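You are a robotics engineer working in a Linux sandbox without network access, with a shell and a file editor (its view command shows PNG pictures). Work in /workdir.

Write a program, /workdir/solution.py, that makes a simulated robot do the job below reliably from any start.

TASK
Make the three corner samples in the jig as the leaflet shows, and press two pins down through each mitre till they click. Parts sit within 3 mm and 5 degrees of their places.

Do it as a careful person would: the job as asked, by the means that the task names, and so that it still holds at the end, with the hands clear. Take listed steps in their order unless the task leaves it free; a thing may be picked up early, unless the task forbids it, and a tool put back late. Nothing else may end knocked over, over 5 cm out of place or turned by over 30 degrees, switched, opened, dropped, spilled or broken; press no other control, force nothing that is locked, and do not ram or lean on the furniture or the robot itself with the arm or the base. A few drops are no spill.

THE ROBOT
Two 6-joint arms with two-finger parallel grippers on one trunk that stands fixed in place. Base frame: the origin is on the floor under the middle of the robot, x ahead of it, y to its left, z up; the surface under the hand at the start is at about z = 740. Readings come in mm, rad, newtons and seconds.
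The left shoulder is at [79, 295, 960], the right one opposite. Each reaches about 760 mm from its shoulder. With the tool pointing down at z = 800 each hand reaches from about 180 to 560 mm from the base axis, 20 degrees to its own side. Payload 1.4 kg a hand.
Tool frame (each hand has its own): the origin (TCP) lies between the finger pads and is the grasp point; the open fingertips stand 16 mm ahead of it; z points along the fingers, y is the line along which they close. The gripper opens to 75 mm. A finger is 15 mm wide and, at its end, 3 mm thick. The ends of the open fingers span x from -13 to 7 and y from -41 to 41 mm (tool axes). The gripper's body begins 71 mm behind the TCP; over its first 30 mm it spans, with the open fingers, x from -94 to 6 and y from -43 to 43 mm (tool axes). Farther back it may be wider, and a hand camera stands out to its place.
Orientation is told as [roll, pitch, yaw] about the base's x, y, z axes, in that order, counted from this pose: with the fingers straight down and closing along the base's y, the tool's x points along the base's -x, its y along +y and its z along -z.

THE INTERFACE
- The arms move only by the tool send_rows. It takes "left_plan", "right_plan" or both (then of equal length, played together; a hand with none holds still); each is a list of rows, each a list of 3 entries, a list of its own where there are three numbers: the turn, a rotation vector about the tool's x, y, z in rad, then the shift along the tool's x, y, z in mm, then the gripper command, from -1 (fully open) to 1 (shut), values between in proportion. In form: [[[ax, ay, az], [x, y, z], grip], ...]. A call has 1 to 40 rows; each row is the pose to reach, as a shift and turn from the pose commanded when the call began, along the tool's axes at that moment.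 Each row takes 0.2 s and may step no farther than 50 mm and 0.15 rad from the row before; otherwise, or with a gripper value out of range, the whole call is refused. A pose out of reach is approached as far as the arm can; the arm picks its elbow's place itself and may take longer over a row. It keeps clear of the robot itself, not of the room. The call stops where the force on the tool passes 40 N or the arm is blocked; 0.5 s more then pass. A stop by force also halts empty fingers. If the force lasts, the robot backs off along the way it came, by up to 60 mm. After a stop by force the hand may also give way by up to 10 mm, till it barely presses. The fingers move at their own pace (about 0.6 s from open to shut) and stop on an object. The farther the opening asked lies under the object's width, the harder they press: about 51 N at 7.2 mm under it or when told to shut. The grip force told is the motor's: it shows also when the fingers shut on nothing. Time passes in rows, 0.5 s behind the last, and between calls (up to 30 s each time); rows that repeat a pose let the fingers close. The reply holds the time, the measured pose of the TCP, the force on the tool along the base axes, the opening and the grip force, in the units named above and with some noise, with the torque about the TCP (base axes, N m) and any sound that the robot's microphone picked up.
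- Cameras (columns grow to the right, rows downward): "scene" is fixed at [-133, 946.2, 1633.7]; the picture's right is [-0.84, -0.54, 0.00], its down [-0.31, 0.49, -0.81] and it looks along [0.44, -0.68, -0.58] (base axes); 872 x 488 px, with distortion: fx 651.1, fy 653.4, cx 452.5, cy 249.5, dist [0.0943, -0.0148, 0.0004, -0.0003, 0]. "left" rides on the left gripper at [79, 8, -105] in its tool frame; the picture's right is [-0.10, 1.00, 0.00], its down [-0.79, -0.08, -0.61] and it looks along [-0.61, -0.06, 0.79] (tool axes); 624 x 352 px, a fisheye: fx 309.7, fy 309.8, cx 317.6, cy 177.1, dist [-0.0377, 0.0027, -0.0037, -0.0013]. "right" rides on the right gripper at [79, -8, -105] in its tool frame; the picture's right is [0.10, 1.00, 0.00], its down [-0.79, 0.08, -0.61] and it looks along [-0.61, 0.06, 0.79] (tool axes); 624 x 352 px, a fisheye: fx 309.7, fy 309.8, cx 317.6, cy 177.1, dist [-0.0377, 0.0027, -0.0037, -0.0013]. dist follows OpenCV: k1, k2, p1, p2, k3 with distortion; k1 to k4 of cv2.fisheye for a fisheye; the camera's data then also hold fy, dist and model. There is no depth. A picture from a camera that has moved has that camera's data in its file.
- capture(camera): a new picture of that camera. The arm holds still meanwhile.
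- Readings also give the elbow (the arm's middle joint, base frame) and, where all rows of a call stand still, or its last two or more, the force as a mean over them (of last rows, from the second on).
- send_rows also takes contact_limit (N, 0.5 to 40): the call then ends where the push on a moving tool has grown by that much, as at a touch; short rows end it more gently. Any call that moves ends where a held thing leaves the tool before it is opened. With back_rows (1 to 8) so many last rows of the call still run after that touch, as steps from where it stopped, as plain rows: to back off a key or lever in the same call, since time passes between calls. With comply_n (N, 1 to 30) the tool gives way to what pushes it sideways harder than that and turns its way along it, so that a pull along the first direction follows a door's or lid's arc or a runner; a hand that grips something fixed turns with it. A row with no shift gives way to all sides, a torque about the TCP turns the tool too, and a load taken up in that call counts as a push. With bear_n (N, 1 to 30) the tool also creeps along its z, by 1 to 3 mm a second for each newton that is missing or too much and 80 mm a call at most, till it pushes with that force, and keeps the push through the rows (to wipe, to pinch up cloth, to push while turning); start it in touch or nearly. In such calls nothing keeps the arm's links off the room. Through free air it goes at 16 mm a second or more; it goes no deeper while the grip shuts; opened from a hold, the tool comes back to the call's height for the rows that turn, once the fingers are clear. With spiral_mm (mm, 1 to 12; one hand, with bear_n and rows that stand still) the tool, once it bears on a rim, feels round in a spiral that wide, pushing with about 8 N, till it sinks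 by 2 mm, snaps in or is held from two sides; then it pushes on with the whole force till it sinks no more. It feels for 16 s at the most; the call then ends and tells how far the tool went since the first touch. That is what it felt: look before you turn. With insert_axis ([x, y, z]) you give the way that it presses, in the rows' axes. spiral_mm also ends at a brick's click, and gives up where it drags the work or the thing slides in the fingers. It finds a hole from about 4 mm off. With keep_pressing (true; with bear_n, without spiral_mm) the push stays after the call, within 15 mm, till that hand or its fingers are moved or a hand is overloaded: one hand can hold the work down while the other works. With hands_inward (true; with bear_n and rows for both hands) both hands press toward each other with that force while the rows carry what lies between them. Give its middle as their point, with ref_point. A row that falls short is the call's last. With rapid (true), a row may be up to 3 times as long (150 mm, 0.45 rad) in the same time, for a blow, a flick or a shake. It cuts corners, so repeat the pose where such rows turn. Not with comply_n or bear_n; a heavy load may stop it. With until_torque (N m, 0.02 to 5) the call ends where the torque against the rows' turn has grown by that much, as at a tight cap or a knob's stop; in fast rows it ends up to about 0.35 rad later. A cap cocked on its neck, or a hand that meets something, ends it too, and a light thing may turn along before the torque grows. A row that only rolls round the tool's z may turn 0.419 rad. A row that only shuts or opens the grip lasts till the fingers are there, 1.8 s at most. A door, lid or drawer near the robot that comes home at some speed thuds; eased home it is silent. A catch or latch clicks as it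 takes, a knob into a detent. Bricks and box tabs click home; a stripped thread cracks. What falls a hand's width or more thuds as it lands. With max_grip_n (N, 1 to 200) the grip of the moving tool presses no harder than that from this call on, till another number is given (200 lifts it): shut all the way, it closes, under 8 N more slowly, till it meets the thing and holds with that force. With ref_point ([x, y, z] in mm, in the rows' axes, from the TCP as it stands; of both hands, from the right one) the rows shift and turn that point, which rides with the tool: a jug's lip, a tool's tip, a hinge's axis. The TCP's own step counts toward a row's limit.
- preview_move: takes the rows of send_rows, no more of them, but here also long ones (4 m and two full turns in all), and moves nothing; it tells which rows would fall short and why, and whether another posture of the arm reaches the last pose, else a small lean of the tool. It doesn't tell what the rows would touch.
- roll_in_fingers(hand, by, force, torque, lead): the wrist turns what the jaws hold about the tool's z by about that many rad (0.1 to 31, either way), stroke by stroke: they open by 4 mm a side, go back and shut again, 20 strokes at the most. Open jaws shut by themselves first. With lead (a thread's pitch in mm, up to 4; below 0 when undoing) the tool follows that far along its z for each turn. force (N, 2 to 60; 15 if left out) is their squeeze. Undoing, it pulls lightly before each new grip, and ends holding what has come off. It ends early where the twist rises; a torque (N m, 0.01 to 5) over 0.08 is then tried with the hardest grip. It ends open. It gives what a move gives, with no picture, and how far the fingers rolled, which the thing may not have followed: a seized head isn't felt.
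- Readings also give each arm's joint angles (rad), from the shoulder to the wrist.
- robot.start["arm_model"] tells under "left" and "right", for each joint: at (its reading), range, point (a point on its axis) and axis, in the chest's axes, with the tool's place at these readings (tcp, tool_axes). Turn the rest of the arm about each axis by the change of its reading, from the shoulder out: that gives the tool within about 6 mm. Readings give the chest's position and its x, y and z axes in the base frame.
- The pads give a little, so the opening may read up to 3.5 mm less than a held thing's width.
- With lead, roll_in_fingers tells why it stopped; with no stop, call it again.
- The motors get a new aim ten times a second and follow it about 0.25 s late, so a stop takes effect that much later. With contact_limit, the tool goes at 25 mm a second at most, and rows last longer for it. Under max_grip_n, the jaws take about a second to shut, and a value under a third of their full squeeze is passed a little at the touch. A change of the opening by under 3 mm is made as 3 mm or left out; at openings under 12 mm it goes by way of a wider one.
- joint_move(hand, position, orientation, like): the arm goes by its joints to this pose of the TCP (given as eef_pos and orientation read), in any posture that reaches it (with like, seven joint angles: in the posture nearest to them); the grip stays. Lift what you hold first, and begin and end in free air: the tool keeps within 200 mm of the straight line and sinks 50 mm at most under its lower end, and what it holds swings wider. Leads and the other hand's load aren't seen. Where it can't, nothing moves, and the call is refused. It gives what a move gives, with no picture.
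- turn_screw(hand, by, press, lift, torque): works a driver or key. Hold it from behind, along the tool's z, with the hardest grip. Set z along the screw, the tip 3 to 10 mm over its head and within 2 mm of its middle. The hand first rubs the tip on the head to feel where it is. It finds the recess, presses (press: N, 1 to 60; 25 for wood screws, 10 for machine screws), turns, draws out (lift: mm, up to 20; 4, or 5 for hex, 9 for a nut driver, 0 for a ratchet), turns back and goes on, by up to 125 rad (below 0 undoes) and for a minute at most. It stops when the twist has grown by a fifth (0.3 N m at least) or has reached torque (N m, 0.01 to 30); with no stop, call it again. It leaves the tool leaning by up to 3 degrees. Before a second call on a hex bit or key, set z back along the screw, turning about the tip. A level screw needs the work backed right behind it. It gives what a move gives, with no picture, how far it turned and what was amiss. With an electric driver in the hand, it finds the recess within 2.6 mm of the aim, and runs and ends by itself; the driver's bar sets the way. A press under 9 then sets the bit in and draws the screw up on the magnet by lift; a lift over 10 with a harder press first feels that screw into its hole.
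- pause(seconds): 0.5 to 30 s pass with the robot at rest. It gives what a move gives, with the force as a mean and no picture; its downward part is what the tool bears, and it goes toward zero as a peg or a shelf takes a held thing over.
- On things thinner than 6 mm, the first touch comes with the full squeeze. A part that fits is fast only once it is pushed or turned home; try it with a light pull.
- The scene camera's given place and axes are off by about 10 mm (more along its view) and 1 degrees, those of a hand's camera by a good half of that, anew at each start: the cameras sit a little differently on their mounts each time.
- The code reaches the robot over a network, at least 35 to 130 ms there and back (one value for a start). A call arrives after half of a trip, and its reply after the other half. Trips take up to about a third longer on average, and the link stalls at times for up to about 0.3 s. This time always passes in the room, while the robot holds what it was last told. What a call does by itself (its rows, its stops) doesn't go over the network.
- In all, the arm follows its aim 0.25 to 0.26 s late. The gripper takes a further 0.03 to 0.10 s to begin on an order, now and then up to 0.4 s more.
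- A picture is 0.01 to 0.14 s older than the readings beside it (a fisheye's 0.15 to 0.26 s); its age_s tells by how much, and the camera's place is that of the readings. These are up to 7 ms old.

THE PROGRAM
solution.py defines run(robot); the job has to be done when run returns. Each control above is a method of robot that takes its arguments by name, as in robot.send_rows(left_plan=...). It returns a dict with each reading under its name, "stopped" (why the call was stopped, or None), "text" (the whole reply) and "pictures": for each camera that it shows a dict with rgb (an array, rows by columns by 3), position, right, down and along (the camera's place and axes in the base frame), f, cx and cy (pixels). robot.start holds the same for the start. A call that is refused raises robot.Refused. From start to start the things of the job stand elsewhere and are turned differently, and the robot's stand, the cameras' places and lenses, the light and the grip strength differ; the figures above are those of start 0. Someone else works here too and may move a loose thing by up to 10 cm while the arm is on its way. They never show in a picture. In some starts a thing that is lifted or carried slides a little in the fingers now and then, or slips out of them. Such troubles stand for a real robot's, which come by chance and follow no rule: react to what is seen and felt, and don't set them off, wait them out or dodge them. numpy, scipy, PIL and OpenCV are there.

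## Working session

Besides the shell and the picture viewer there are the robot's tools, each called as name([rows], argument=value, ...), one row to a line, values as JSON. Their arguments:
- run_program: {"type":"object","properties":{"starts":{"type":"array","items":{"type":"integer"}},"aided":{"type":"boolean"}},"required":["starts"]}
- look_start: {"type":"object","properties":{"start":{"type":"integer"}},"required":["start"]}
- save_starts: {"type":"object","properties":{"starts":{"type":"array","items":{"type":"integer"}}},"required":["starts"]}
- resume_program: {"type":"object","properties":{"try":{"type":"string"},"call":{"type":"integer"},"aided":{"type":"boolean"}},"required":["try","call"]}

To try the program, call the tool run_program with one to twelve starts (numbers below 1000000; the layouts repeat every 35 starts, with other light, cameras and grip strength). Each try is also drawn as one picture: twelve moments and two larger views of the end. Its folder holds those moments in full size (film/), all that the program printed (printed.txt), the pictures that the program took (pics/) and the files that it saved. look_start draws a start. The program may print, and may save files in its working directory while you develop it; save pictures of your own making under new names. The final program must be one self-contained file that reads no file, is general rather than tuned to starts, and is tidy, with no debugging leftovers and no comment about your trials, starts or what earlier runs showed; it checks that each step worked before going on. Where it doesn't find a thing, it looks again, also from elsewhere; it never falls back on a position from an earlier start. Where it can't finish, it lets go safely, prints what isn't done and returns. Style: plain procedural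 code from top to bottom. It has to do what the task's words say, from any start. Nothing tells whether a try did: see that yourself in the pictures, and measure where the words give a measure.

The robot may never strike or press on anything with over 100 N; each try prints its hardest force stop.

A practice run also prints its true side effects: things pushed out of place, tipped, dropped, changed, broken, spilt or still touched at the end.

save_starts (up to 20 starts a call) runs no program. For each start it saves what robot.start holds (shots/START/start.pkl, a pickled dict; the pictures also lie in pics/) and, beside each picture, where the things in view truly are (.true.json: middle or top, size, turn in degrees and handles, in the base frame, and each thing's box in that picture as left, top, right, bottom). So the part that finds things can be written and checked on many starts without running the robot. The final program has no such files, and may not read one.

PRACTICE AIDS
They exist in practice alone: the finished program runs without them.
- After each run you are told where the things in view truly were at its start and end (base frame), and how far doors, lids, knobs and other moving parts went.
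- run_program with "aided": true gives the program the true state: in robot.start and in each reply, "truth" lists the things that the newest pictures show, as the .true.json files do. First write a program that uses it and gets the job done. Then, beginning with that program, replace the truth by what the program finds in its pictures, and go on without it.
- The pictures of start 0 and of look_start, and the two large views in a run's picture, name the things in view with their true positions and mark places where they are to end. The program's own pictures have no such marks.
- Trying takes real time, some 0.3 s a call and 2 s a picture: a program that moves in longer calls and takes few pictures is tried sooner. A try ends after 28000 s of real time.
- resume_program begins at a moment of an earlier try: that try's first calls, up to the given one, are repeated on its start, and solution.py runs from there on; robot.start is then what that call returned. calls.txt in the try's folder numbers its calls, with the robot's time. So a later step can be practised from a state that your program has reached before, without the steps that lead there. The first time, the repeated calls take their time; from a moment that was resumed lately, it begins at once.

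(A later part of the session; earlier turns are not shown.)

```bash
cd /workdir; cat src/f_find.py src/g_legs.py
```

```text
# ---------------------------------------------------------------- choosing views

TABLE_SPOTS = grid(np.arange(-200, 241, 40), np.arange(-460, 501, 40), [10])
JIG_BOX = np.array([[JIG_X - 18, -185, 0], [JIG_X + 18, 185, CHANNEL_RIM]])


def viewpoints(hand):
    """Postures high over the table from which the hand may look: joint angles, and the camera's poses."""
    turns = [tool_pose((0, 0, 0), *turn) for turn in grid(np.arange(-1.5, 1.6, 0.5), [-0.7, -0.35, 0, 0.35])]
    places = grid(np.arange(-330, 101, 60), np.arange(-40, 501, 90) * SIDE[hand], [170, 240, 310])
    tools = (np.array([shift(place) for place in places])[:, None] @ turns).reshape(-1, 4, 4)
    q, cameras = inverse(hand, S['board'] @ tools), tools @ S[hand]['mount']
    ahead = np.minimum((S['board'] @ tools)[:, 0, 3], (S['board'] @ cameras)[:, 0, 3])
    keep = (joint_margins(q).min(1) > 0.2) & (posture_cost(q) < 0.8) & (ahead > 190)
    return q[keep], cameras[keep]


def sight(hand, cameras, spots, near):
    """How well each camera pose shows each spot, from 0 to 1, and the ways from the spots to the cameras."""
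    arm = S[hand]
    ways = cameras[:, None, :3, 3] - spots + 1e-6
    uv = project(arm['lens'], -ways @ cameras[:, :3, :3])
    walls = (JIG_BOX[:, None, None] - spots) / ways
    hidden = np.maximum(walls.min(0).max(2), 0) < walls.max(0).min(2)
    return sample(arm['open view'], uv / 4) * ~hidden * np.minimum(near / norm(ways), 1) ** 2, unit(ways)


def open_view(hand):
    """A small map of the picture: 1 where the open hand leaves the view free, fading to 0 at the borders."""
    arm = S[hand]
    uv = grid(np.arange(0, 352, 4.0), np.arange(0, 624, 4.0))[:, ::-1]
    own = cast(seen_from(arm['mount'], hand_items(EYE, 75)), pixel_rays(arm['lens'], uv))[1] >= 0
    free = (in_frame(arm['lens'], uv) & ~own).reshape(88, 156).astype(np.uint8)
    free[-1] = 0
    return np.minimum(cv2.distanceTransform(free, cv2.DIST_L2, 3) / 7, 1)


def look_for(spots, near, pictures, hands=HANDS):
    """Takes the picture that adds most to what the pictures so far show of the spots."""
    choices = []
    for hand in hands:
        q, cameras = viewpoints(hand)
        gain, ways = sight(hand, cameras, spots, near)
        gain /= np.sqrt(gain.mean(0) + 0.02)
        for picture in pictures:
            had, way = sight(picture['hand'], picture['pose'][None], spots, near)
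            gain *= (1 - 0.55 * had) * (1 - np.minimum(2.5 * had, 0.9) * np.exp(-(norm(ways - way) / 0.4) ** 2))
        marks = sight(hand, cameras, grid([-100, 0], np.arange(-300, 301, 100), [10]), 330)[0].sum(1)
        gain = gain.sum(1) * np.minimum(0.3 + marks / 4, 1) / (1 + 0.05 * norm(q - S[hand]['q']))
        choices.append((gain.max(), hand, q[gain.argmax()]))
    _, hand, q = max(choices)
    park(OTHER[hand])
    rise(hand)
    S[hand]['opening'] = 75.0
    travel(hand, q)
    pictures.append(look(hand))


# ---------------------------------------------------------------- finding the legs

# A shade is a pixel's lightness, redness and blueness, as logarithms counted from the board's blue: middle and spread.
SHADES = {'blue': ((-0.1, 0, 0), (0.35, 0.04, 0.035)), 'green': ((-0.25, -0.03, -0.27), (0.35, 0.05, 0.045)),
          'wood': ((-0.3, 0.41, -0.49), (0.7, 0.07, 0.08)), 'paper': ((0.4, 0.2, -0.24), (0.2, 0.07, 0.08)),
          'dark': ((-1.3, 0.17, -0.14), (0.4, 0.12, 0.08)), 'grey': ((-0.4, 0.15, -0.15), (0.4, 0.06, 0.06)),
          'red': ((-1.0, 0.6, -0.08), (0.5, 0.2, 0.1)), 'mirrored blue': ((-0.6, 0.08, -0.045), (0.3, 0.035, 0.03)),
          'glint': ((0.2, 0.12, -0.11), (0.25, 0.05, 0.04))}
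VOXEL = 5.0
VOLUME_LOW, VOLUME_SHAPE = np.array([-220.0, -480.0, -12.0]), (99, 209, 24)
LEG_SPOTS = np.array([(v, w, a) for v in (-6.5, 0, 6.5) for w in (-10, -3, 5, 12.5) for a in np.arange(-47, 50, 8.5)
                      if a < w + 33 and (w > -9 or v == 0)])  # inside an upright leg
LIKE_UPRIGHT = {'upright': EYE, 'lying': pose(rot_z(np.pi) @ rot_x(np.pi / 2))}  # gives either kind the same outline
RESTS = [(np.eye(3), 50), (rot_x(np.pi / 2), 15), (rot_x(-np.pi / 2), 15), (rot_y(np.pi / 2), 9), (rot_y(-np.pi / 2), 9)]


def likeness(shades, name):
    middle, spread = SHADES[name]
    return (1 + (((shades - middle) / spread) ** 2).sum(-1) / 6) ** -4


def weigh_pixels(picture):
    """Adds half-size maps to a located picture: its shades, the known scene's distance, and votes for or against a leg."""
    uv = grid(np.arange(0, 352, 2.0), np.arange(0, 624, 2.0))[:, ::-1]
    rays = pixel_rays(picture, uv)
    distance, _, material, _ = cast(seen_from(picture['pose'], world_items()) + picture['own'], rays)
    distance = np.where(in_frame(picture, uv), np.minimum(distance, 2000), 0).reshape(176, 312).astype(np.float32)
    blue, green, wood, hand, unknown = [material.reshape(176, 312) == MATERIAL[name] for name in ('blue', 'green', 'wood', 'hand', 'unknown')]
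    logs = np.log(picture['soft'][::2, ::2] + 8)
    if blue.sum() > 500:
        S[picture['hand']]['blue'] = np.median(logs[blue], 0)
    shades = ((logs - S[picture['hand']]['blue']) @ [[1 / 3, 1, 0], [1 / 3, -1, -1], [1 / 3, 0, 1]]).astype(np.float32)
    x, y, _ = apply(picture['pose'], rays * distance.reshape(-1, 1)).T.reshape(3, 176, 312)
    paper = likeness(shades, 'paper') * (unknown | green & ((x > 200) | (y > 430)))
    table = likeness(shades, 'blue') + likeness(shades, 'green') + paper
    leg = np.max([likeness(shades, name) for name in ('dark', 'grey', 'red', 'mirrored blue', 'glint')], 0)
    around = gaussian_filter(1.0 * (distance > 0) * ~hand * (table + 0.03 > leg), 12) / (gaussian_filter(1.0 * (distance > 0) * ~hand, 12) + 1e-3)
    stray = np.select([blue | wood, green | unknown], [0.0, np.clip(1.4 - 2 * around, 0.1, 1)], 1.0)
    scene = table + cv2.dilate(wood * 1.0, np.ones((3, 3))) * likeness(shades, 'wood')
    scene += cv2.dilate(stray, np.ones((3, 3))) * leg
    picture.update(shades=shades, votes=((leg - scene) / (leg + scene + 0.02)).astype(np.float32),
                   depth=cv2.erode(distance, np.ones((3, 3))))


def find_leaflet(pictures):
    """Places the leaflet's stand where no picture shows the table's green."""
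    cells, green = grid(np.arange(150, 330, 2.0), np.arange(-400, 400, 2.0), [-9]), []
    for picture in pictures:
        P = apply(inv(picture['pose']), cells)
        uv = project(picture, P)
        shown = in_frame(picture, uv) & (sample(picture['depth'], uv / 2) > 0.93 * norm(P)) & (norm(P) < 600)
        green.append(shown * (2.0 * (likeness(sample(picture['shades'], uv / 2), 'green') > 0.15) - 1) * (300 / norm(P)) ** 2)
    green = np.tanh(2 * np.sum(green, 0)).reshape(90, 400).astype(np.float32)
    spots = grid(np.arange(-15, 40, 3.0), np.arange(-237, 238, 6.0))
    due = np.where((spots[:, 0] > -1) & (np.abs(spots[:, 1]) < 210), -1, 1) * np.where(np.abs(spots[:, 0]) < 16, 1, 0.4)
    best = np.array([225.0, 0.0, 0.0])
    for reach in ((48, 140, 0.28), (8, 20, 0.05)):
        tries = best + grid(*[np.linspace(-r, r, 15) for r in reach])
        best = tries[np.argmax([sample(green, ((spots @ rot_z(-yaw)[:2, :2] + (x - 150, y + 400)) / 2)[:, ::-1]) @ due for x, y, yaw in tries])]
    S['leaflet'] = pose(rot_z(best[2]), (best[0], best[1], 0))


def leg_volume(pictures):
    """For each voxel over the table: up to 1 where all views show a leg, below 0 where any shows the bare scene."""
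    centres = VOLUME_LOW + VOXEL * grid(*map(np.arange, VOLUME_SHAPE))
    votes, voters = np.zeros(len(centres)), np.full(len(centres), 0.8)
    for picture in pictures:
        P = apply(inv(picture['pose']), centres)
        uv = project(picture, P)
        vote, depth = sample(np.dstack([picture['votes'], picture['depth']]), uv / 2).T
        vote *= in_frame(picture, uv) * (norm(P) < depth + 8) * np.minimum(350 / norm(P), 1) ** 2
        votes, voters = votes + np.where(vote < 0, 2 * vote, vote), voters + np.abs(vote)
    volume = np.maximum(votes / voters, -0.4)
    volume[depths(S['leaflet body']['planes'], apply(inv(S['leaflet']), centres))[:, 0] < 0] = -0.3
    for body in (S['board body'], S['jig body']):
        for low, high in zip(body['low'], body['high']):
            volume[((centres > low + 1) & (centres < high - 1)).all(1)] = -0.6
    return volume.reshape(VOLUME_SHAPE), centres


def on_board(p):
    return (np.abs(p[..., :2]) < (164.5, 429.6)).all(-1)


def best_fill(volume, R, p, height=None):
    """Breeds poses of the leg's shape till it fills the voted voxels best. With a height, it rests on the board or the table."""
    random = np.random.default_rng(0)
    for spread in np.geomspace(1, 0.1, 10):
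        if height:
            p = np.c_[p[:, :2], height - 9.0 * ~on_board(p)]
        spots = (LEG_SPOTS @ R.transpose(0, 2, 1) + p[:, None] - VOLUME_LOW) / VOXEL
        full = map_coordinates(volume, np.moveaxis(spots, -1, 0), order=1, cval=-0.4).mean(1)
        best, parents = pose(R[full.argmax()], p[full.argmax()]), np.resize(np.argsort(-full)[:15], 240)
        steps = random.normal(size=(240, 6)) * [5, 5, 8, 0.12, 0.12, 0.5] * spread * (np.arange(240) >= 15)[:, None]
        steps = steps.reshape(-1, 2, 3) @ R[parents].transpose(0, 2, 1)
        R, p = Rotation.from_rotvec(steps[:, 1] * (UP if height else 1)).as_matrix() @ R[parents], p[parents] + steps[:, 0]
    return {'pose': best, 'full': full.max() - 0.08 * (not height), 'rests': bool(height)}


def leg_shapes(volume, seed):
    """The ways in which a leg's shape may fill the voted voxels round a seed: resting on any side, or leaning."""
    yaws, alongs = grid(np.arange(0, np.pi, 0.1), np.arange(-36, 37, 12)).T
    turns, shapes = Rotation.from_rotvec(np.outer(yaws, UP)).as_matrix(), []
    for R, height in RESTS:
        shapes.append(best_fill(volume, turns @ R, seed + alongs[:, None] * (turns @ R)[..., 2], height))
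        T = shapes[-1]['pose']
        shapes.append(best_fill(volume, (rot_z(np.pi) @ T[:3, :3])[None], T[None, :3, 3], height))
    R = Rotation.random(2240, random_state=0).as_matrix()
    free = best_fill(volume, R, seed + np.tile(alongs, 10)[:, None] * R[..., 2])
    if max(shape['full'] for shape in shapes) < free['full'] + 0.1 * ~on_board(seed):
        shapes += [dict(free, pose=free['pose'] @ np.diag(flip)) for flip in grid(*[(1, -1)] * 3, [1]) if flip.prod() > 0]
    shapes.sort(key=lambda shape: -shape['full'])
    shapes = [shape for shape in shapes[:10] if shape['full'] > shapes[0]['full'] - 0.2]
    standing = [shape for shape in shapes if shape['rests'] and shape['pose'][2, 2] > 0.5][:1]
    return shapes + [dict(shape, pose=shape['pose'] @ pose(rot_z(k * np.pi / 4))) for shape in standing for k in (1, 2, 3, 5, 6, 7)]


def covered(body, T, picture):
    """The votes, shades and materials of the pixels where a body at T would show, their areas and how they face up."""
    T = inv(picture['pose']) @ T
    outline = project(picture, apply(T, body['frame'])) / 2
    low, high = np.clip([outline.min(0), outline.max(0) + 1], 0, (312, 176)).astype(int)
    u, v = grid(*map(np.arange, low, high)).T
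    distance, _, material, normal = cast([(body, T)], pixel_rays(picture, 2 * np.c_[u, v]))
    shown = distance < picture['depth'][v, u] + 8
    return {'votes': picture['votes'][v, u][shown], 'shades': picture['shades'][v, u][shown], 'material': material[shown],
            'area': (np.minimum(distance[shown], 330) * 2 / picture['f']) ** 2, 'facing': normal[shown] @ picture['pose'][2, :3]}


def colour_misfits(parts):
    """How far the covered pixels are from each colour of leg."""
    sides = np.vstack([np.c_[part['shades'], part['facing']][(part['material'] != MATERIAL['cut']) & (part['votes'] > -0.3)]
                       for part in parts] + [[-0.9, 0.2, 0, 0]])
    light, red = np.median(sides[:, 0] - 0.55 * np.maximum(sides[:, 3], 0)), np.percentile(sides[:, 1], (50, 65, 80)).mean()
    return {'red': np.hypot(max(light + 1.1 - 3 * max(red - 0.32, 0), 0) / 0.3, max(0.32 - red, 0) / 0.06),
            'grey': np.hypot(max(-0.7 - light, 0) / 0.25, max(red - 0.19, 0) / 0.06),
            'black': np.hypot(max(light + 1.2, 0) / 0.25, max(red - 0.2, 0) / 0.06)}


def at_rest(T, near=2.5):
    """The pose with its small tilt taken out and set on the board or the table, if it is near to that."""
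    k = np.abs(T[2, :3]).argmax()
    flat = pose(rot_vec(np.cross(T[:3, k] * np.sign(T[2, k]), UP)) @ T[:3, :3], T[:3, 3])
    flat[2, 3] = min((50, 15, 9), key=lambda height: abs(height - 9 * ~on_board(T[:3, 3]) - T[2, 3])) - 9 * ~on_board(T[:3, 3])
    return flat if abs(T[2, k]) > 0.997 and -near < flat[2, 3] - T[2, 3] < 6 else T


def judge_leg(kind, colour, outline, rests, pictures, reaches):
    """Fits a leg with about this outline to the pictures' edges, and rates the fit."""
    leg = {'body': S['leg body'][kind, colour]}
    spread = (5, 5, 0.3, 0.01, 0.01, 0.2) if rests and on_board(outline[:3, 3]) else (5, 5, 4, 0.12, 0.12, 0.2)
    fit = fit_leg(leg, outline @ LIKE_UPRIGHT[kind], pictures, spread, reaches)
    fit['score'] *= fit['due'] / (fit['due'] + 10)
    parts = [covered(leg['body'], fit['pose'], picture) for picture in pictures]
    cover = np.mean([part['votes'] @ part['area'] for part in parts]) / 2000
    return dict(fit, kind=kind, rests=rests, outline=fit['pose'] @ inv(LIKE_UPRIGHT[kind]), parts=parts, cover=cover,
                worth=fit['score'] + 0.5 * cover + 0.1 * (fit['pose'][2, 2] > 0.9))


def unlike(fit, other):
    return norm(offset(fit['outline'], other['outline']) / np.repeat([6, 0.3], 3)) > 1


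def read_leg(shapes, pictures):
    """The best fit of either kind among the shapes, its lead over other outlines, and the misfit of each colour."""
    parts = [covered(S['leg body']['upright', 'grey'], shapes[0]['pose'], picture) for picture in pictures]
    shown = np.array([np.sqrt(len(part['area']) * part['area'].sum()) for part in parts])
    best = [k for k in np.argsort(-shown)[:5] if shown[k] >= 0.25 * shown.max()]
    pictures, misfits = [pictures[k] for k in best], colour_misfits([parts[k] for k in best])
    colour, fits, outlines = min(misfits, key=misfits.get), [], []
    for shape in shapes:
        kinds = [kind for kind in LEG_AXES if (shape['pose'] @ LIKE_UPRIGHT[kind])[2, 2] > 0.9] or LEG_AXES
        lifts = (0, 8) if shape['rests'] and not on_board(shape['pose'][:3, 3]) else (0,)
        fits += [judge_leg(kind, colour, shift(lift * UP) @ shape['pose'], shape['rests'], pictures, (10, 5))
                 for kind in kinds for lift in lifts]
    for fit in sorted(fits, key=lambda fit: -fit['worth']):
        if all(unlike(fit, other) for other in outlines):
            outlines.append(fit)
    fits = [judge_leg(kind, colour, fit['outline'], fit['rests'], pictures, (5, 3)) for fit in outlines[:3] for kind in LEG_AXES]
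    fits.sort(key=lambda fit: -fit['worth'])
    return {'best': fits[0], 'lead': fits[0]['worth'] - max([fit['worth'] for fit in fits if unlike(fit, fits[0])], default=0),
            'misfits': colour_misfits(fits[0]['parts']), 'views': len(pictures), **{fit['kind']: fit for fit in fits[::-1]}}
< truncated lines 243-321 >
...IDE[hand] > -70], 350, pictures, [hand])
            weigh_pixels(pictures[-1])
    find_leaflet(pictures)
    find_legs(pictures)


def find_again(leg):
    """Looks for a missing leg, first round the place where it was last seen."""
    pictures, spots, S['seeking'] = [], TABLE_SPOTS, True
    if leg['last seen'] is not None:
        spots = spots[np.argsort(norm((spots - leg['last seen'])[:, :2]))[:45]]
    for _ in range(4):
        look_for(spots, 280, pictures)
    find_legs(pictures)


# ---------------------------------------------------------------- handling the legs

def fit_leg(leg, T, pictures, spread, reaches):
    """Refines a leg's pose T in located pictures; spread is its doubt along and about the board's axes."""
    others = [item for item in world_items() if item[0] is not leg['body']]
    backdrops = [seen_from(picture['pose'], others) + picture['own'] for picture in pictures]
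    axes = np.kron(np.eye(2), T[:3, :3])

    def views(X):
        return [(picture, seen_from(picture['pose'], [(leg['body'], X)]) + backdrop, (0,))
                for picture, backdrop in zip(pictures, backdrops)]

    return refine(T, views, axes.T @ firmness(*spread) @ axes, reaches)


def fit_grasp(hand, picture, grasp):
    """Refines the held leg's pose in the tool's frame."""
    arm = S[hand]
    backdrop = seen_from(picture['pose'], world_items()) + seen_from(arm['mount'], hand_items(EYE, arm['gap']))
    axes = np.kron(np.eye(2), grasp[:3, :3])

    def views(X):
        return [(picture, seen_from(arm['mount'], [(arm['holds']['body'], X)]) + backdrop, (0,))]

    return refine(grasp, views, axes.T @ firmness(2, 0.4, 2, 0.01, 0.04, 0.01) @ axes, (10, 5, 3))


def still_held(hand):
    """Tells whether the leg is still in the fingers, and measures how it sits there: it may have slid."""
    arm = S[hand]
    if arm['gap'] < 10:
        note('  LOST', arm['gap'], extra())
        arm['holds']['last seen'], arm['holds'] = tool_now(hand)[:3, 3], None
        return False
    picture = look(hand)
    fit = fit_grasp(hand, picture, arm['grasp'])
    if fit['score'] < 0.85 * arm['grasp score'] or norm(offset(fit['pose'], arm['grasp']) / np.repeat([2.5, 0.05], 3)) > 1:
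        slid = [fit_grasp(hand, picture, shift((x, 0, z)) @ turned_about(PAD, (0, turn, 0)) @ arm['grasp'])
                for x, z, turn in grid([-8, 0, 8], [-4, 5], [-0.2, 0, 0.2])]
        note('  slid?', '%.2f' % fit['score'], '%.2f' % max(other['score'] for other in slid))
        fit = max([fit] + slid, key=lambda other: other['score'] + 0.06 * (other is fit))
    note('  grasp', DEV['n'], '%.2f %d' % (fit['score'], fit['due']), mm(offset(fit['pose'], arm['grasp'])))
    if fit['score'] > 0.2:
        arm['grasp'], arm['grasp score'] = fit['pose'], fit['score']
    return True


def between_pads(grasp):
    """A leg's pose in the tool's frame, once the pads have squared and centred it."""
    k = np.abs(grasp[1, :3]).argmax()
    grasp = turned_about(PAD, np.cross(grasp[:3, k] * np.sign(grasp[1, k]), (0, 1, 0))) @ grasp
    return shift((0, -grasp[1, 3], 0)) @ grasp


def back_off(hand):
    T = tool_now(hand)
    return slide_to(hand, T @ BACK_OFF) or slide_to(hand, T @ shift((0, 0, -25)))


def pick(leg, move, fresh):
    """Grips a leg and lifts it. If it isn't there, its pose is forgotten; a fresh pose outweighs a poor close view."""
    hand, arm = move['hand'], S[move['hand']]
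    arm['opening'], leg['last seen'] = move['width'] + move['from']['spread'], leg['pose'][:3, 3]
    T = tools_at(move['from'], move['grasp'])
    move_to(hand, T @ BACK_OFF)
    for _ in range(2):
        fit = fit_leg(leg, leg['pose'], [look(hand)], (3, 3, 0.3, 0.01, 0.01, 0.08), (12, 6, 3))
        note('  leg', DEV['n'], '%.2f %d' % (fit['score'], fit['due']), mm(offset(fit['pose'], leg['pose'])))
        if fit['score'] > 0.27:
            leg['pose'] = fit['pose']
        elif fit['score'] < 0.17 and not fresh:
            slide_to(hand, T @ BACK_OFF)
            leg['pose'] = None
            return False
        T = tools_at(dict(move['from'], pose=leg['pose']), move['grasp'])
        slide_to(hand, T @ shift((0, 0, -14)))
    slide_to(hand, T)
    settle(hand, T, PAD, (1.5, 1.2, 0.03), 6)
    grasp, leg['pose'] = inv(tool_now(hand)) @ leg['pose'], None
    set_gap(hand, 0.0)
    note('  gap', arm['gap'], mm(offset(tool_now(hand), T)))
    if abs(arm['gap'] - move['width'] + 1) > 3.5:
        S['failed'].append(T)
        set_gap(hand, move['width'] + move['from']['spread'])
        back_off(hand)
        return False
    arm.update({'holds': leg, 'grasp': between_pads(grasp), 'grasp score': 0.4, 'width': move['width']})
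    slide_to(hand, shift(move['from']['way'][0]) @ T)
    return still_held(hand)


def carry_to(hand, T):
    return slide_to(hand, T @ inv(S[hand]['grasp']))


def held_pose(hand):
    return tool_now(hand) @ S[hand]['grasp']


def leading(hand, point, force):
    """How far the joints' aims have to lead for a point of the tool to push with that force."""
    return board_jacobian(hand, point)[:3].T @ force / STIFFNESS * 1.13e-3


def shake(hand, point, miss, force):
    """Presses a point of the tool down lightly and urges it to all sides with a force, most of all against its miss."""
    arm = S[hand]
    sink = np.linalg.solve(board_jacobian(hand, point), [0, 0, -1, 0, 0, 0]) * [0, 1, 1, 0, 0, 0]
    middle = arm['q'] + leading(hand, point, np.r_[np.clip(-0.35 * miss[:2], -1.2, 1.2), -1.5])
    middle += friction_lead(hand, np.sign(sink) * (np.abs(sink) > 0.0007))
    circle = [middle + leading(hand, point, [-force * np.cos(a), force * np.sin(a), 0]) for a in np.arange(9) * np.pi / 4]
    send(hand, [middle] + circle + [middle])


def hover(hand, T, point, within):
    """Brings the held leg to T, with most care for one point of it."""
    carry_to(hand, T)
    settle(hand, T @ inv(S[hand]['grasp']), apply(S[hand]['grasp'], point), (within, 1.5, 0.015), 8)


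def enter_pocket(hand, place, aside):
    """Leads the held upright's foot into its pocket. Tells whether it will slide home when it is let go."""
    home, foot = seat(S[hand]['holds']), (0, 0, -50)
    hover(hand, shift((aside - 0.5, 0.5, 49)) @ home, foot, 0.8)
    carry_to(hand, shift((aside - 0.5, 0, 36)) @ home)
    for force in (1.5, 1.5, 2.5, 2.5, 0):
        miss = apply(held_pose(hand), foot) - apply(home, foot)
        note('  foot', miss, S[hand]['force'], legtruth(hand))
        if miss[2] < 39.3:
            carry_to(hand, place['pose'])
            return True
        if force:
            shake(hand, apply(S[hand]['grasp'], foot), miss - (aside, 0, 0), force)
    return miss[2] < 43.2 and norm(miss[:2]) < 4


def enter_channel(hand, place, aside):
    """Lowers the held lying leg into its channel, or onto the near edge of it. Tells whether it got there."""
    foot, goal = (0, 0, -9), shift((aside / 2, 0, 0)) @ place['pose']
    lift = goal[2, 3] - seat(S[hand]['holds'])[2, 3]
    hover(hand, shift((0, 1, max(14 - lift, 4.5))) @ goal, foot, 0.6)
    note('  above', mm(offset(held_pose(hand), goal)))
    carry_to(hand, shift((0, 0.5, -1.5)) @ goal)
    for force in (1.5, 1.5, 0):
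        miss = apply(held_pose(hand), foot) - apply(goal, foot)
        note('  down', 'tilt %.0f lift %.1f' % (np.degrees(place['tilt']), lift), miss, S[hand]['force'], legtruth(hand))
        if miss[2] < 2 and miss[0] < 2:
            return True
        if force:
            shake(hand, apply(S[hand]['grasp'], foot), miss, force)
    return miss[2] + lift < 11 and abs(miss[0]) < 4


def tip_in(hand):
    """Barely frees a lying leg that leans in its channel, and strokes its top upright with the nearer finger's tip."""
    arm = S[hand]
    set_gap(hand, arm['width'] + 3.7)
    note('  free', arm['gap'], legtruth(hand))
    T, elbow = tool_now(hand), min(arm['q'][2], 0.9)
    tip = np.array([0.3 - 6.2 * np.sign(T[2, 0]), -np.sign(T[0, 1]) * arm['gap'] / 2, 16])
    for x, z in ((-9.3, 112.5), (-8.5, 120)):
        goal = apply(S['jig'], (JIG_X + x, apply(T, tip)[1], z))
        tools = [pose(rot_y(-more) @ T[:3, :3], goal) @ shift(-tip) for more in np.arange(0, 0.2, 0.015)]
        tool = next((tool for tool in tools if joints_toward(hand, tool)[2] > elbow), tools[-1])
        follow(hand, between(hand, arm['q'], joints_toward(hand, tool), 2.5))
        note('  tip', apply(T, tip) - (JIG_X, 0, 0), apply(tool_now(hand), tip) - (JIG_X, 0, 0), legtruth(hand))


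def seat_guesses(leg):
    """Poses in which a leg may be left in its seat or stuck above it."""
    if leg['kind'] == 'upright':
        return [shift(lift * UP) @ seat(leg) for lift in range(0, 43, 7)]
    return [seat(leg) @ pose(rot_y(-tilt), (x, 0, lift))
            for tilt, x, lift in ((0, 0, 0), (0.24, -1.5, 6), (0.42, -2, 5.3), (0.66, -1, 4), (-0.25, 0.4, 1.7), (0, 0, 6))]


def check_seat(leg, pictures):
    """Looks, from more sides while that is unclear, whether the leg is all the way down in its seat, or stuck above it."""
    guesses, leg['pose'] = seat_guesses(leg), seat(leg)
    for _ in range(3):
        look_for(apply(leg['pose'], LEG_SPOTS[::20] @ LIKE_UPRIGHT[leg['kind']][:3, :3]) * (1, 1, 0) + SAMPLE_TOP * UP, 170, pictures)
        fits = [fit_leg(leg, guess, pictures, (0.3, 0.5, 0.6, 0.008, 0.015, 0.008), (5, 3)) for guess in guesses]
        home = [norm(offset(fit['pose'], guesses[0]) / [2.5, 2.5, 2.2, 0.05, 0.09, 0.05]) < 1 for fit in fits]
        yes, no = [max([fit['score'] for fit, there in zip(fits, home) if there == side], default=0) for side in (True, False)]
        note('  sits', DEV['n'], np.array([fit['score'] for fit in fits]), np.array(home) * 1, mm(offset(fits[0]['pose'], guesses[0])), legtruth(None, leg))
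        if max(yes, no) > 0.3 and abs(yes - no) > 0.07:
            break
    leg['seated'] = yes > max(no - 0.03, 0.22)
    leg['pose'] = guesses[0] if leg['seated'] else max(fits, key=lambda fit: fit['score'])['pose'] if no > 0.27 else None


def put(hand, wanted):
    """Sets the held leg down at a place or, where that cannot be done, at a resting place."""
    arm, leg, place = S[hand], S[hand]['holds'], wanted
    for attempt, aside in enumerate((0, 0, -2.5, 2.5, 0, 0)):
        place = destination(hand, place if attempt < 4 else None)
        if place is None:
            break
        for k, step in enumerate(place['way'][::-1]):
            (slide_to if k else move_to)(hand, shift(step) @ place['pose'] @ inv(arm['grasp']))
            if not still_held(hand):
                return
        if destination(hand, place) is not place:
            continue
        if 'seat' in place:
            reached = (enter_pocket if leg['kind'] == 'upright' else enter_channel)(hand, place, aside)
        else:
            hover(hand, shift(12 * UP) @ place['pose'], (0, 0, -45 * (leg['kind'] == 'upright')), 3)
            carry_to(hand, shift(-1.5 * UP) @ place['pose'])
            reached = held_pose(hand)[2, 3] < place['pose'][2, 3] + 5
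        if reached:
            break
        S['failed'].append(tool_now(hand))
        ease(hand)
        carry_to(hand, shift(12 * UP) @ held_pose(hand))
    ease(hand)
    leg['pose'] = held_pose(hand)
    leg['last seen'], arm['holds'] = leg['pose'][:3, 3], None
    if place and 'tilt' in place and leg['pose'][2, 3] > seat(leg)[2, 3] + 2.5:
        note('  lean', legtruth(hand, leg))
        tip_in(hand)
    set_gap(hand, arm['width'] + (place['spread'] if place else 14))
    note('  open', legtruth(hand, leg))
    back_off(hand)
    if place and 'seat' in place:
        check_seat(leg, [look(hand)])
    else:
        fit = fit_leg(leg, at_rest(leg['pose'], 6), [look(hand)], (3, 3, 0.5, 0.03, 0.03, 0.05), (12, 6, 3))
        note('  rests', DEV['n'], '%.2f %d' % (fit['score'], fit['due']), mm(offset(fit['pose'], leg['pose'])))
        leg['pose'] = at_rest(fit['pose']) if fit['score'] > 0.24 and 'seat' not in wanted else None


def seat_leg(leg):
    """Brings a leg to its seat, by as many moves as that takes."""
    for _ in range(8):
        fresh = leg['pose'] is None
        if fresh:
            find_again(leg)
        move = None if leg['pose'] is None or leg['seated'] else plan_move(leg)
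        note(leg['kind'], leg['colour'], 't %.0f' % S['reply']['clock'], move and describe(leg, move))
        if move is None:
            return
        park(OTHER[move['hand']])
        if pick(leg, move, fresh):
            put(move['hand'], move['to'])
        if leg['seated']:
            return


def board_has_moved(change):
    """Takes in the board's new pose, told in its old frame. What lies on the table has stayed behind."""
    S['board'], S['leaflet'] = S['board'] @ change, inv(change) @ S['leaflet']
    for hand in HANDS:
        S[hand]['stand'] = S[hand]['stand'] @ change
    for leg in S['legs']:
        if leg['pose'] is not None and not on_board(leg['pose'][:3, 3]):
            leg['pose'] = inv(change) @ leg['pose']


def draw_board_near():
    """Takes the loose board by its pin strip and draws it a few centimetres nearer."""
    world, place = obstacles(), {'way': [(-40, 0, 0)], 'spread': 14}
    tools = [tool_pose((-59.7, y, 8.5), yaw, pitch) @ shift(-PAD)
             for y, yaw, pitch in grid([0, -40, 40], [np.pi / 2, -np.pi / 2], [-0.3, 0, 0.3, 0.5])]
    choices = [(true_cost(world, dict(place, way=[]), hand, T, 29) + posture_cost(joints_toward(hand, T)) + abs(T[1, 3]) / 40, hand, k)
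               for hand in HANDS for k, T in enumerate(tools)]
    cost, hand, k = min(choices)
    note('draw', cost, hand, tools[k][:3, 3], tools[k][:3, 2])
    if cost == np.inf:
        return
    arm, T = S[hand], tools[k]
    park(OTHER[hand])
    arm['opening'] = 43.0
    move_to(hand, T @ BACK_OFF)
    look(hand)
    slide_to(hand, T)
    settle(hand, T, PAD, (1.5, 1.2, 0.03), 6)
    set_gap(hand, 0.0)
    T, force, come = tool_now(hand), 4.0, 0.0
    while come < 35 and force < 30 and abs(arm['gap'] - 23.5) < 4:
        aim = joints_toward(hand, shift((-come - 3, 0, 0)) @ T) + leading(hand, PAD, (-force, 0, 0))
        if not send(hand, between(hand, arm['aim'], aim + friction_lead(hand, 0), 4)):
            break
        before, come = come, (apply(T, PAD) - apply(tool_now(hand), PAD))[0]
        note('  pull', force, come, mm(offset(tool_now(hand), T)), arm['force'])
        force += 1.5 * (come - before < 2)
    send(hand, between(hand, arm['aim'], arm['q'] + friction_lead(hand, 0), 6))
    board_has_moved(shift((apply(tool_now(hand), PAD) - apply(T, PAD)) * (1, 1, 0)))
    set_gap(hand, 43.0)
    back_off(hand)
    rest(hand)
    for _ in range(2):
        expected = tool_now(hand)
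        seen = look(hand, True)['tool']
        change = turned_about(seen[:3, 3], offset(expected, seen)[5] * UP)
        change = shift((expected - seen)[:3, 3] * (1, 1, 0)) @ change
        note('  moved', mm(untwist(change)), S['board'][:3, 3])
        board_has_moved(change)
```

```bash
cd /workdir; sed -n 240,325p src/f_find.py; cat src/i_loose.py; cat t109.py; cat t101.py
```

```text
    fits.sort(key=lambda fit: -fit['worth'])
    return {'best': fits[0], 'lead': fits[0]['worth'] - max([fit['worth'] for fit in fits if unlike(fit, fits[0])], default=0),
            'misfits': colour_misfits(fits[0]['parts']), 'views': len(pictures), **{fit['kind']: fit for fit in fits[::-1]}}


def reread_leg(reading, pictures):
    """Tries harder on a doubtful reading: the leg may lean on something, rolled any way about its length."""
    random, T = np.random.default_rng(0), reading['best']['outline']
    outlines = [T @ pose(rot_z(roll) @ rot_x(flip)) for roll, flip in grid(np.arange(12) * np.pi / 6, (0, np.pi))]
    if abs(T[2, 2]) < 0.15:
        outlines = [shift((14 - 9 * ~on_board(T[:3, 3]) - T[2, 3]) * UP) @ outline for outline in outlines]
    for _ in range(3):
        other = read_leg([{'pose': outline, 'rests': False} for outline in [reading['best']['outline']] + outlines], pictures)
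        if other['best']['worth'] < reading['best']['worth'] + 0.03:
            break
        reading = other
        outlines = [other['best']['outline'] @ twist(x) for x in random.normal(size=(12, 6)) * [2, 2, 5, 0.05, 0.05, 0.2]]
    return reading


def leg_readings(pictures, count):
    """So many things in the pictures that might be legs and are not yet known."""
    for picture in pictures:
        weigh_pixels(picture)
    (volume, centres), readings = leg_volume(pictures), []
    for _ in range(count):
        seed = centres[(gaussian_filter(volume, 1.3) - 0.7 * gaussian_filter(volume, 4)).argmax()]
        shapes = leg_shapes(volume, seed)
        if shapes[0]['full'] > 0:
            readings.append(read_leg(shapes, pictures))
        T = readings[-1]['best']['outline'] if shapes[0]['full'] > 0 else shapes[0]['pose']
        volume.ravel()[(np.abs((centres - T[:3, 3]) @ T[:3, :3]) < [15, 20, 56]).all(1) | (norm(centres - seed) < 18)] = -0.4
    readings.sort(key=lambda reading: -reading['best']['worth'])
    return [reread_leg(reading, pictures) if k < count - 2 and reading['best']['score'] < 0.33 and reading['best']['cover'] > 0.1
            else reading for k, reading in enumerate(readings)]


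def name_legs(readings, strictness):
    """Gives the missing legs the poses of those readings that leave no doubt, the clearest first. Gives the other readings."""
    while missing_legs():
        known = np.array([leg['pose'][:3, 3] for leg in S['legs'] if leg['pose'] is not None]).reshape(-1, 3)
        readings = [reading for reading in readings if (norm(known - reading['best']['pose'][:3, 3]) > 17).all()]
        clearest = 0.06 * strictness, None, None
        for reading in readings:
            worths = [reading[leg['kind']]['worth'] - 0.08 * reading['misfits'][leg['colour']] for leg in missing_legs()]
            leg, (second, first) = missing_legs()[np.argmax(worths)], np.sort(worths + [0])[-2:]
            fit = reading[leg['kind']]
            clear = fit['score'] > 0.27 and fit['worth'] + 0.08 * fit['rests'] > 0.5 + 0.12 * strictness
            coloured = reading['misfits'][leg['colour']] < 3 - 1.7 * strictness
            shaped = reading['best']['worth'] - fit['worth'] < 0.2 - 0.15 * strictness and reading['lead'] >= 0.06 * strictness
            if clear and coloured and shaped and reading['views'] > 1 and first - second > clearest[0]:
                clearest = first - second, leg, fit
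        if clearest[1] is None:
            break
        clearest[1]['pose'] = at_rest(clearest[2]['pose'])
    return readings


def find_legs(pictures):
    """Finds the missing legs in these pictures and in as many more as that takes."""
    for strictness in (1, 1, 0.7, 0.5, 0.2, 0, 0):
        doubtful = name_legs(leg_readings(pictures, len(missing_legs()) + 3), strictness)
        note(' found', strictness, DEV['n'], 'missing', [(leg['kind'], leg['colour']) for leg in missing_legs()])
        if not missing_legs():
            break
        for reading in doubtful[:len(missing_legs())]:
            for _ in range(2 if reading['best']['score'] > 0.2 else 1):
                look_for(apply(reading['best']['outline'], LEG_SPOTS[::20]), 200, pictures)
        if strictness < 1 or len(doubtful) < len(missing_legs()):
            for _ in range(2):
                look_for(TABLE_SPOTS, 350, pictures)
    S['seeking'] = False


def survey():
    """Looks over the whole table with both hands and finds the six legs."""
    pictures = []
    for hand in HANDS:
        jump(hand, parked(hand))
    for hand in HANDS:
        for _ in range(6):
            look_for(TABLE_SPOTS[TABLE_SPOTS[:, 1] * SIDE[hand] > -70], 350, pictures, [hand])
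            weigh_pixels(pictures[-1])
    find_leaflet(pictures)
    find_legs(pictures)



# ---------------------------------------------------------------- finding a pin that has fallen

def mark_specks(picture):
    """Adds maps to a located picture: where it should show a plain face, how much each pixel stands out there, and how far."""
    uv = grid(np.arange(0, 352, 2.0), np.arange(0, 624, 2.0))[:, ::-1]
    rays, pins = pixel_rays(picture, uv), [(S['pin body'], shift(top)) for top in S['pins'] if top is not None]
    distance, _, material, normal = cast(seen_from(picture['pose'], world_items() + pins) + picture['own'], rays)
    distance = np.minimum(distance, 2000)
    face = ((normal * rays).sum(1) * distance + 1000 * material).reshape(176, 312)
    plain = in_frame(picture, uv) & (material != MATERIAL['hand']) & (material != MATERIAL['unknown'])
    plain = cv2.erode(plain.reshape(176, 312) * 1.0, np.ones((3, 3))) * (cv2.morphologyEx(face, cv2.MORPH_GRADIENT, np.ones((3, 3))) < 0.1)
    plain, distance = [np.kron(a.reshape(176, 312), np.ones((2, 2))) for a in (plain, distance)]
    change = np.log(picture['soft'] + 10) - np.log(cv2.medianBlur(picture['soft'].round().astype(np.uint8), 13) + 10.0)
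    odd = norm(change @ (np.eye(3) - 0.28))
    speck = plain * np.maximum(odd - 2 * np.median(odd[plain > 0]), 0) / 0.05
    picture['specks'] = np.dstack([plain, speck, distance]).astype(np.float32)


def pin_shows(pictures, heads, shanks, blur):
    """How well the pictures show a pin with each of these heads and directions, from 0 to 1."""
    points = heads[:, None] + np.linspace(0.5, PIN_LENGTH - 1.5, 14)[:, None] * shanks[:, None]
    shown, due = np.zeros(len(heads)), np.full(len(heads), 5.0)
    for picture in pictures:
        P = apply(inv(picture['pose']), points)
        plain, speck, distance = np.moveaxis(sample(picture['blurred'][blur], project(picture, P)), -1, 0)
        weight = (norm(P) < distance + 4) * np.minimum(280 / norm(P), 2) ** 2
        shown, due = shown + (weight * speck).sum(1), due + (weight * plain).sum(1)
    return shown / due


def fit_pin(pictures, heads, shanks, reach):
    """Breeds a pin's head and direction from these seeds till the pictures show it best. Gives both and how well."""
    world, random = obstacles(), np.random.default_rng(0)
    for spread in np.geomspace(reach, 0.2, 16):
        ends = np.vstack([heads, heads + PIN_LENGTH * shanks])
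        afloat = np.minimum(np.abs(depths(world['planes'], ends).min(1).reshape(2, -1) - [[2], [0.5]]), 5).sum(0)
        shows = pin_shows(pictures, heads, shanks, int(spread > 1.2))
        order = np.argsort(0.012 * afloat - shows)
        best, parents = (heads[order[0]], shanks[order[0]], shows[order[0]]), np.resize(order[:30], 600)
        steps = random.normal(size=(2, 600, 3)) * spread * (random.random((600, 3)) < 0.7) * (np.arange(600) >= 30)[:, None]
        heads, shanks = heads[parents] + steps[0], unit(shanks[parents] + steps[1] / 15)
    return best


def seek_pin(pictures, passed):
    """The likeliest pin in the pictures, away from the places that were passed over: its head, direction and how well it shows."""
    seeds, random = [], np.random.default_rng(0)
    for picture in pictures:
        mark_specks(picture)
        plain, speck, distance = np.moveaxis(picture['specks'], -1, 0)
        picture['blurred'] = [np.dstack([plain, np.tanh(speck), distance]),
                              np.dstack([gaussian_filter(plain, 1.5), gaussian_filter(np.tanh(speck), 1.5) * 1.8, distance])]
        v, u = np.unravel_index(np.argsort(-(gaussian_filter(np.tanh(speck), 2) * plain).ravel())[:3000:12], plain.shape)
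        seeds.append(apply(picture['pose'], pixel_rays(picture, np.c_[u, v]) * (distance[v, u, None] - 1.5)))
    seeds = np.repeat(np.vstack(seeds), 10, 0)
    shanks = unit(random.normal(size=seeds.shape) * [1, 1, 0])
    heads = seeds - shanks * random.uniform(5, 20, (len(seeds), 1))
    shows, fits = pin_shows(pictures, heads, shanks, 1), []
    for place in passed:
        shows[norm(seeds - place) < 20] = 0
    for _ in range(6):
        near = norm(seeds - seeds[shows.argmax()]) < 25
        fits.append(fit_pin(pictures, heads[near], shanks[near], 4))
        shows[near] = 0
    return fits
exec(open('t103.py').read().split("if __name__")[0])
CASES=[('040_start255',range(43,47),None),('040_start255',range(98,102),(-184,-111,5)),('040_start259',range(69,73),(-52,-377,13)),('040_start246',range(3,16),(202,158,35)),('040_start257',range(39,43),(53,35,99)),('040_start259',range(52,56),(-68,-198,9)),('040_start246',range(59,63),(196,93,0))]
def case(i):
    run,idx,true=CASES[i]; L=pickle.load(open(f'runs/{run}/S.pkl','rb'))['leaflet']; pics=load(run,idx); state(run,idx[-1]); S['leaflet']=L
    if idx[0]==3:
        for l in S['legs']: l['pose']=None
    return pics,true
if __name__=='__main__':
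  ims=[]
  for i in map(int,sys.argv[1:]):
    pics,true=case(i); n=len(missing_legs()); print(CASES[i],[(l['kind'],l['colour']) for l in missing_legs()] if n<6 else '')
    t=time.time(); rs=leg_readings(pics,n+3)
    for r in rs[:n+2]:
        b=r['best']
        if n<6 or norm(b['pose'][:3,3]-true)<60: print('  ',b['kind'],b['pose'][:3,3].round(),b['pose'][2,:3],'r%d s%.2f c%.2f w%.2f lead %.2f'%(b['rests'],b['score'],b['cover'],b['worth'],r['lead']),{k[0]:round(float(v),1) for k,v in r['misfits'].items()},r['views'],'other kind %.2f'%min(r[k]['worth'] for k in LEG_AXES))
    print('   %.0fs'%(time.time()-t))
    b=min(rs,key=lambda r: norm(r['best']['pose'][:3,3]-true))['best'] if true else rs[0]['best']; row=[]
    for p in sorted(pics,key=lambda p: norm(p['pose'][:3,3]-b['pose'][:3,3])+1e3*(not in_frame(p,project(p,apply(inv(p['pose']),b['pose'][:3,3])))))[:4]:
        u,v=np.clip(project(p,apply(inv(p['pose']),b['pose'][:3,3])),0,(623,351)).astype(int)*2
        row.append(cv2.copyMakeBorder(draw(p,[(S['leg body'][b['kind'],'red'],b['pose'])],2),110,110,150,150,0)[v:v+220,u:u+300][::-1,::-1])
    ims.append(np.hstack(row))
  cv2.imwrite('tmp/o.png',np.vstack(ims))
exec(open('dev/off.py').read())
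for run in sys.argv[1:]:
    pics=load(run,range(3,15))
    for h in HANDS: S[h]={'holds':None}
    legs,_=layout_truth(int(run.split('start')[1])); P=np.array([l['pose'][:3,3] for l in legs])
    rs=leg_readings(pics,9); got=set(); out=[]
    for r in rs:
        b=r['best']; d=norm(P-b['pose'][:3,3]); k=d.argmin(); ok=d[k]<6
        tag='T' if ok and k not in got else 'dup' if d[k]<40 else 'F'
        if ok: got.add(k)
        if tag!='dup' and (tag=='F' and b['worth']>0.33 or tag=='T' and (b['worth']<0.8 or b['score']<0.4 or r['lead']<0.07 or min(r['misfits'].values())>1 or b['kind']!=legs[k]['kind'])):
            out.append('   %s %s %s r%d s%.2f c%.2f w%.2f lead%.2f mis%.1f v%d'%(tag,b['kind'][0]+(legs[k]['kind'][0] if ok else ''),b['pose'][:3,3].round(),b['rests'],b['score'],b['cover'],b['worth'],r['lead'],min(r['misfits'].values()),r['views']))
    print(run,'missed',[P[k].round().tolist() for k in range(6) if k not in got]); print('\n'.join(out),flush=True)
```

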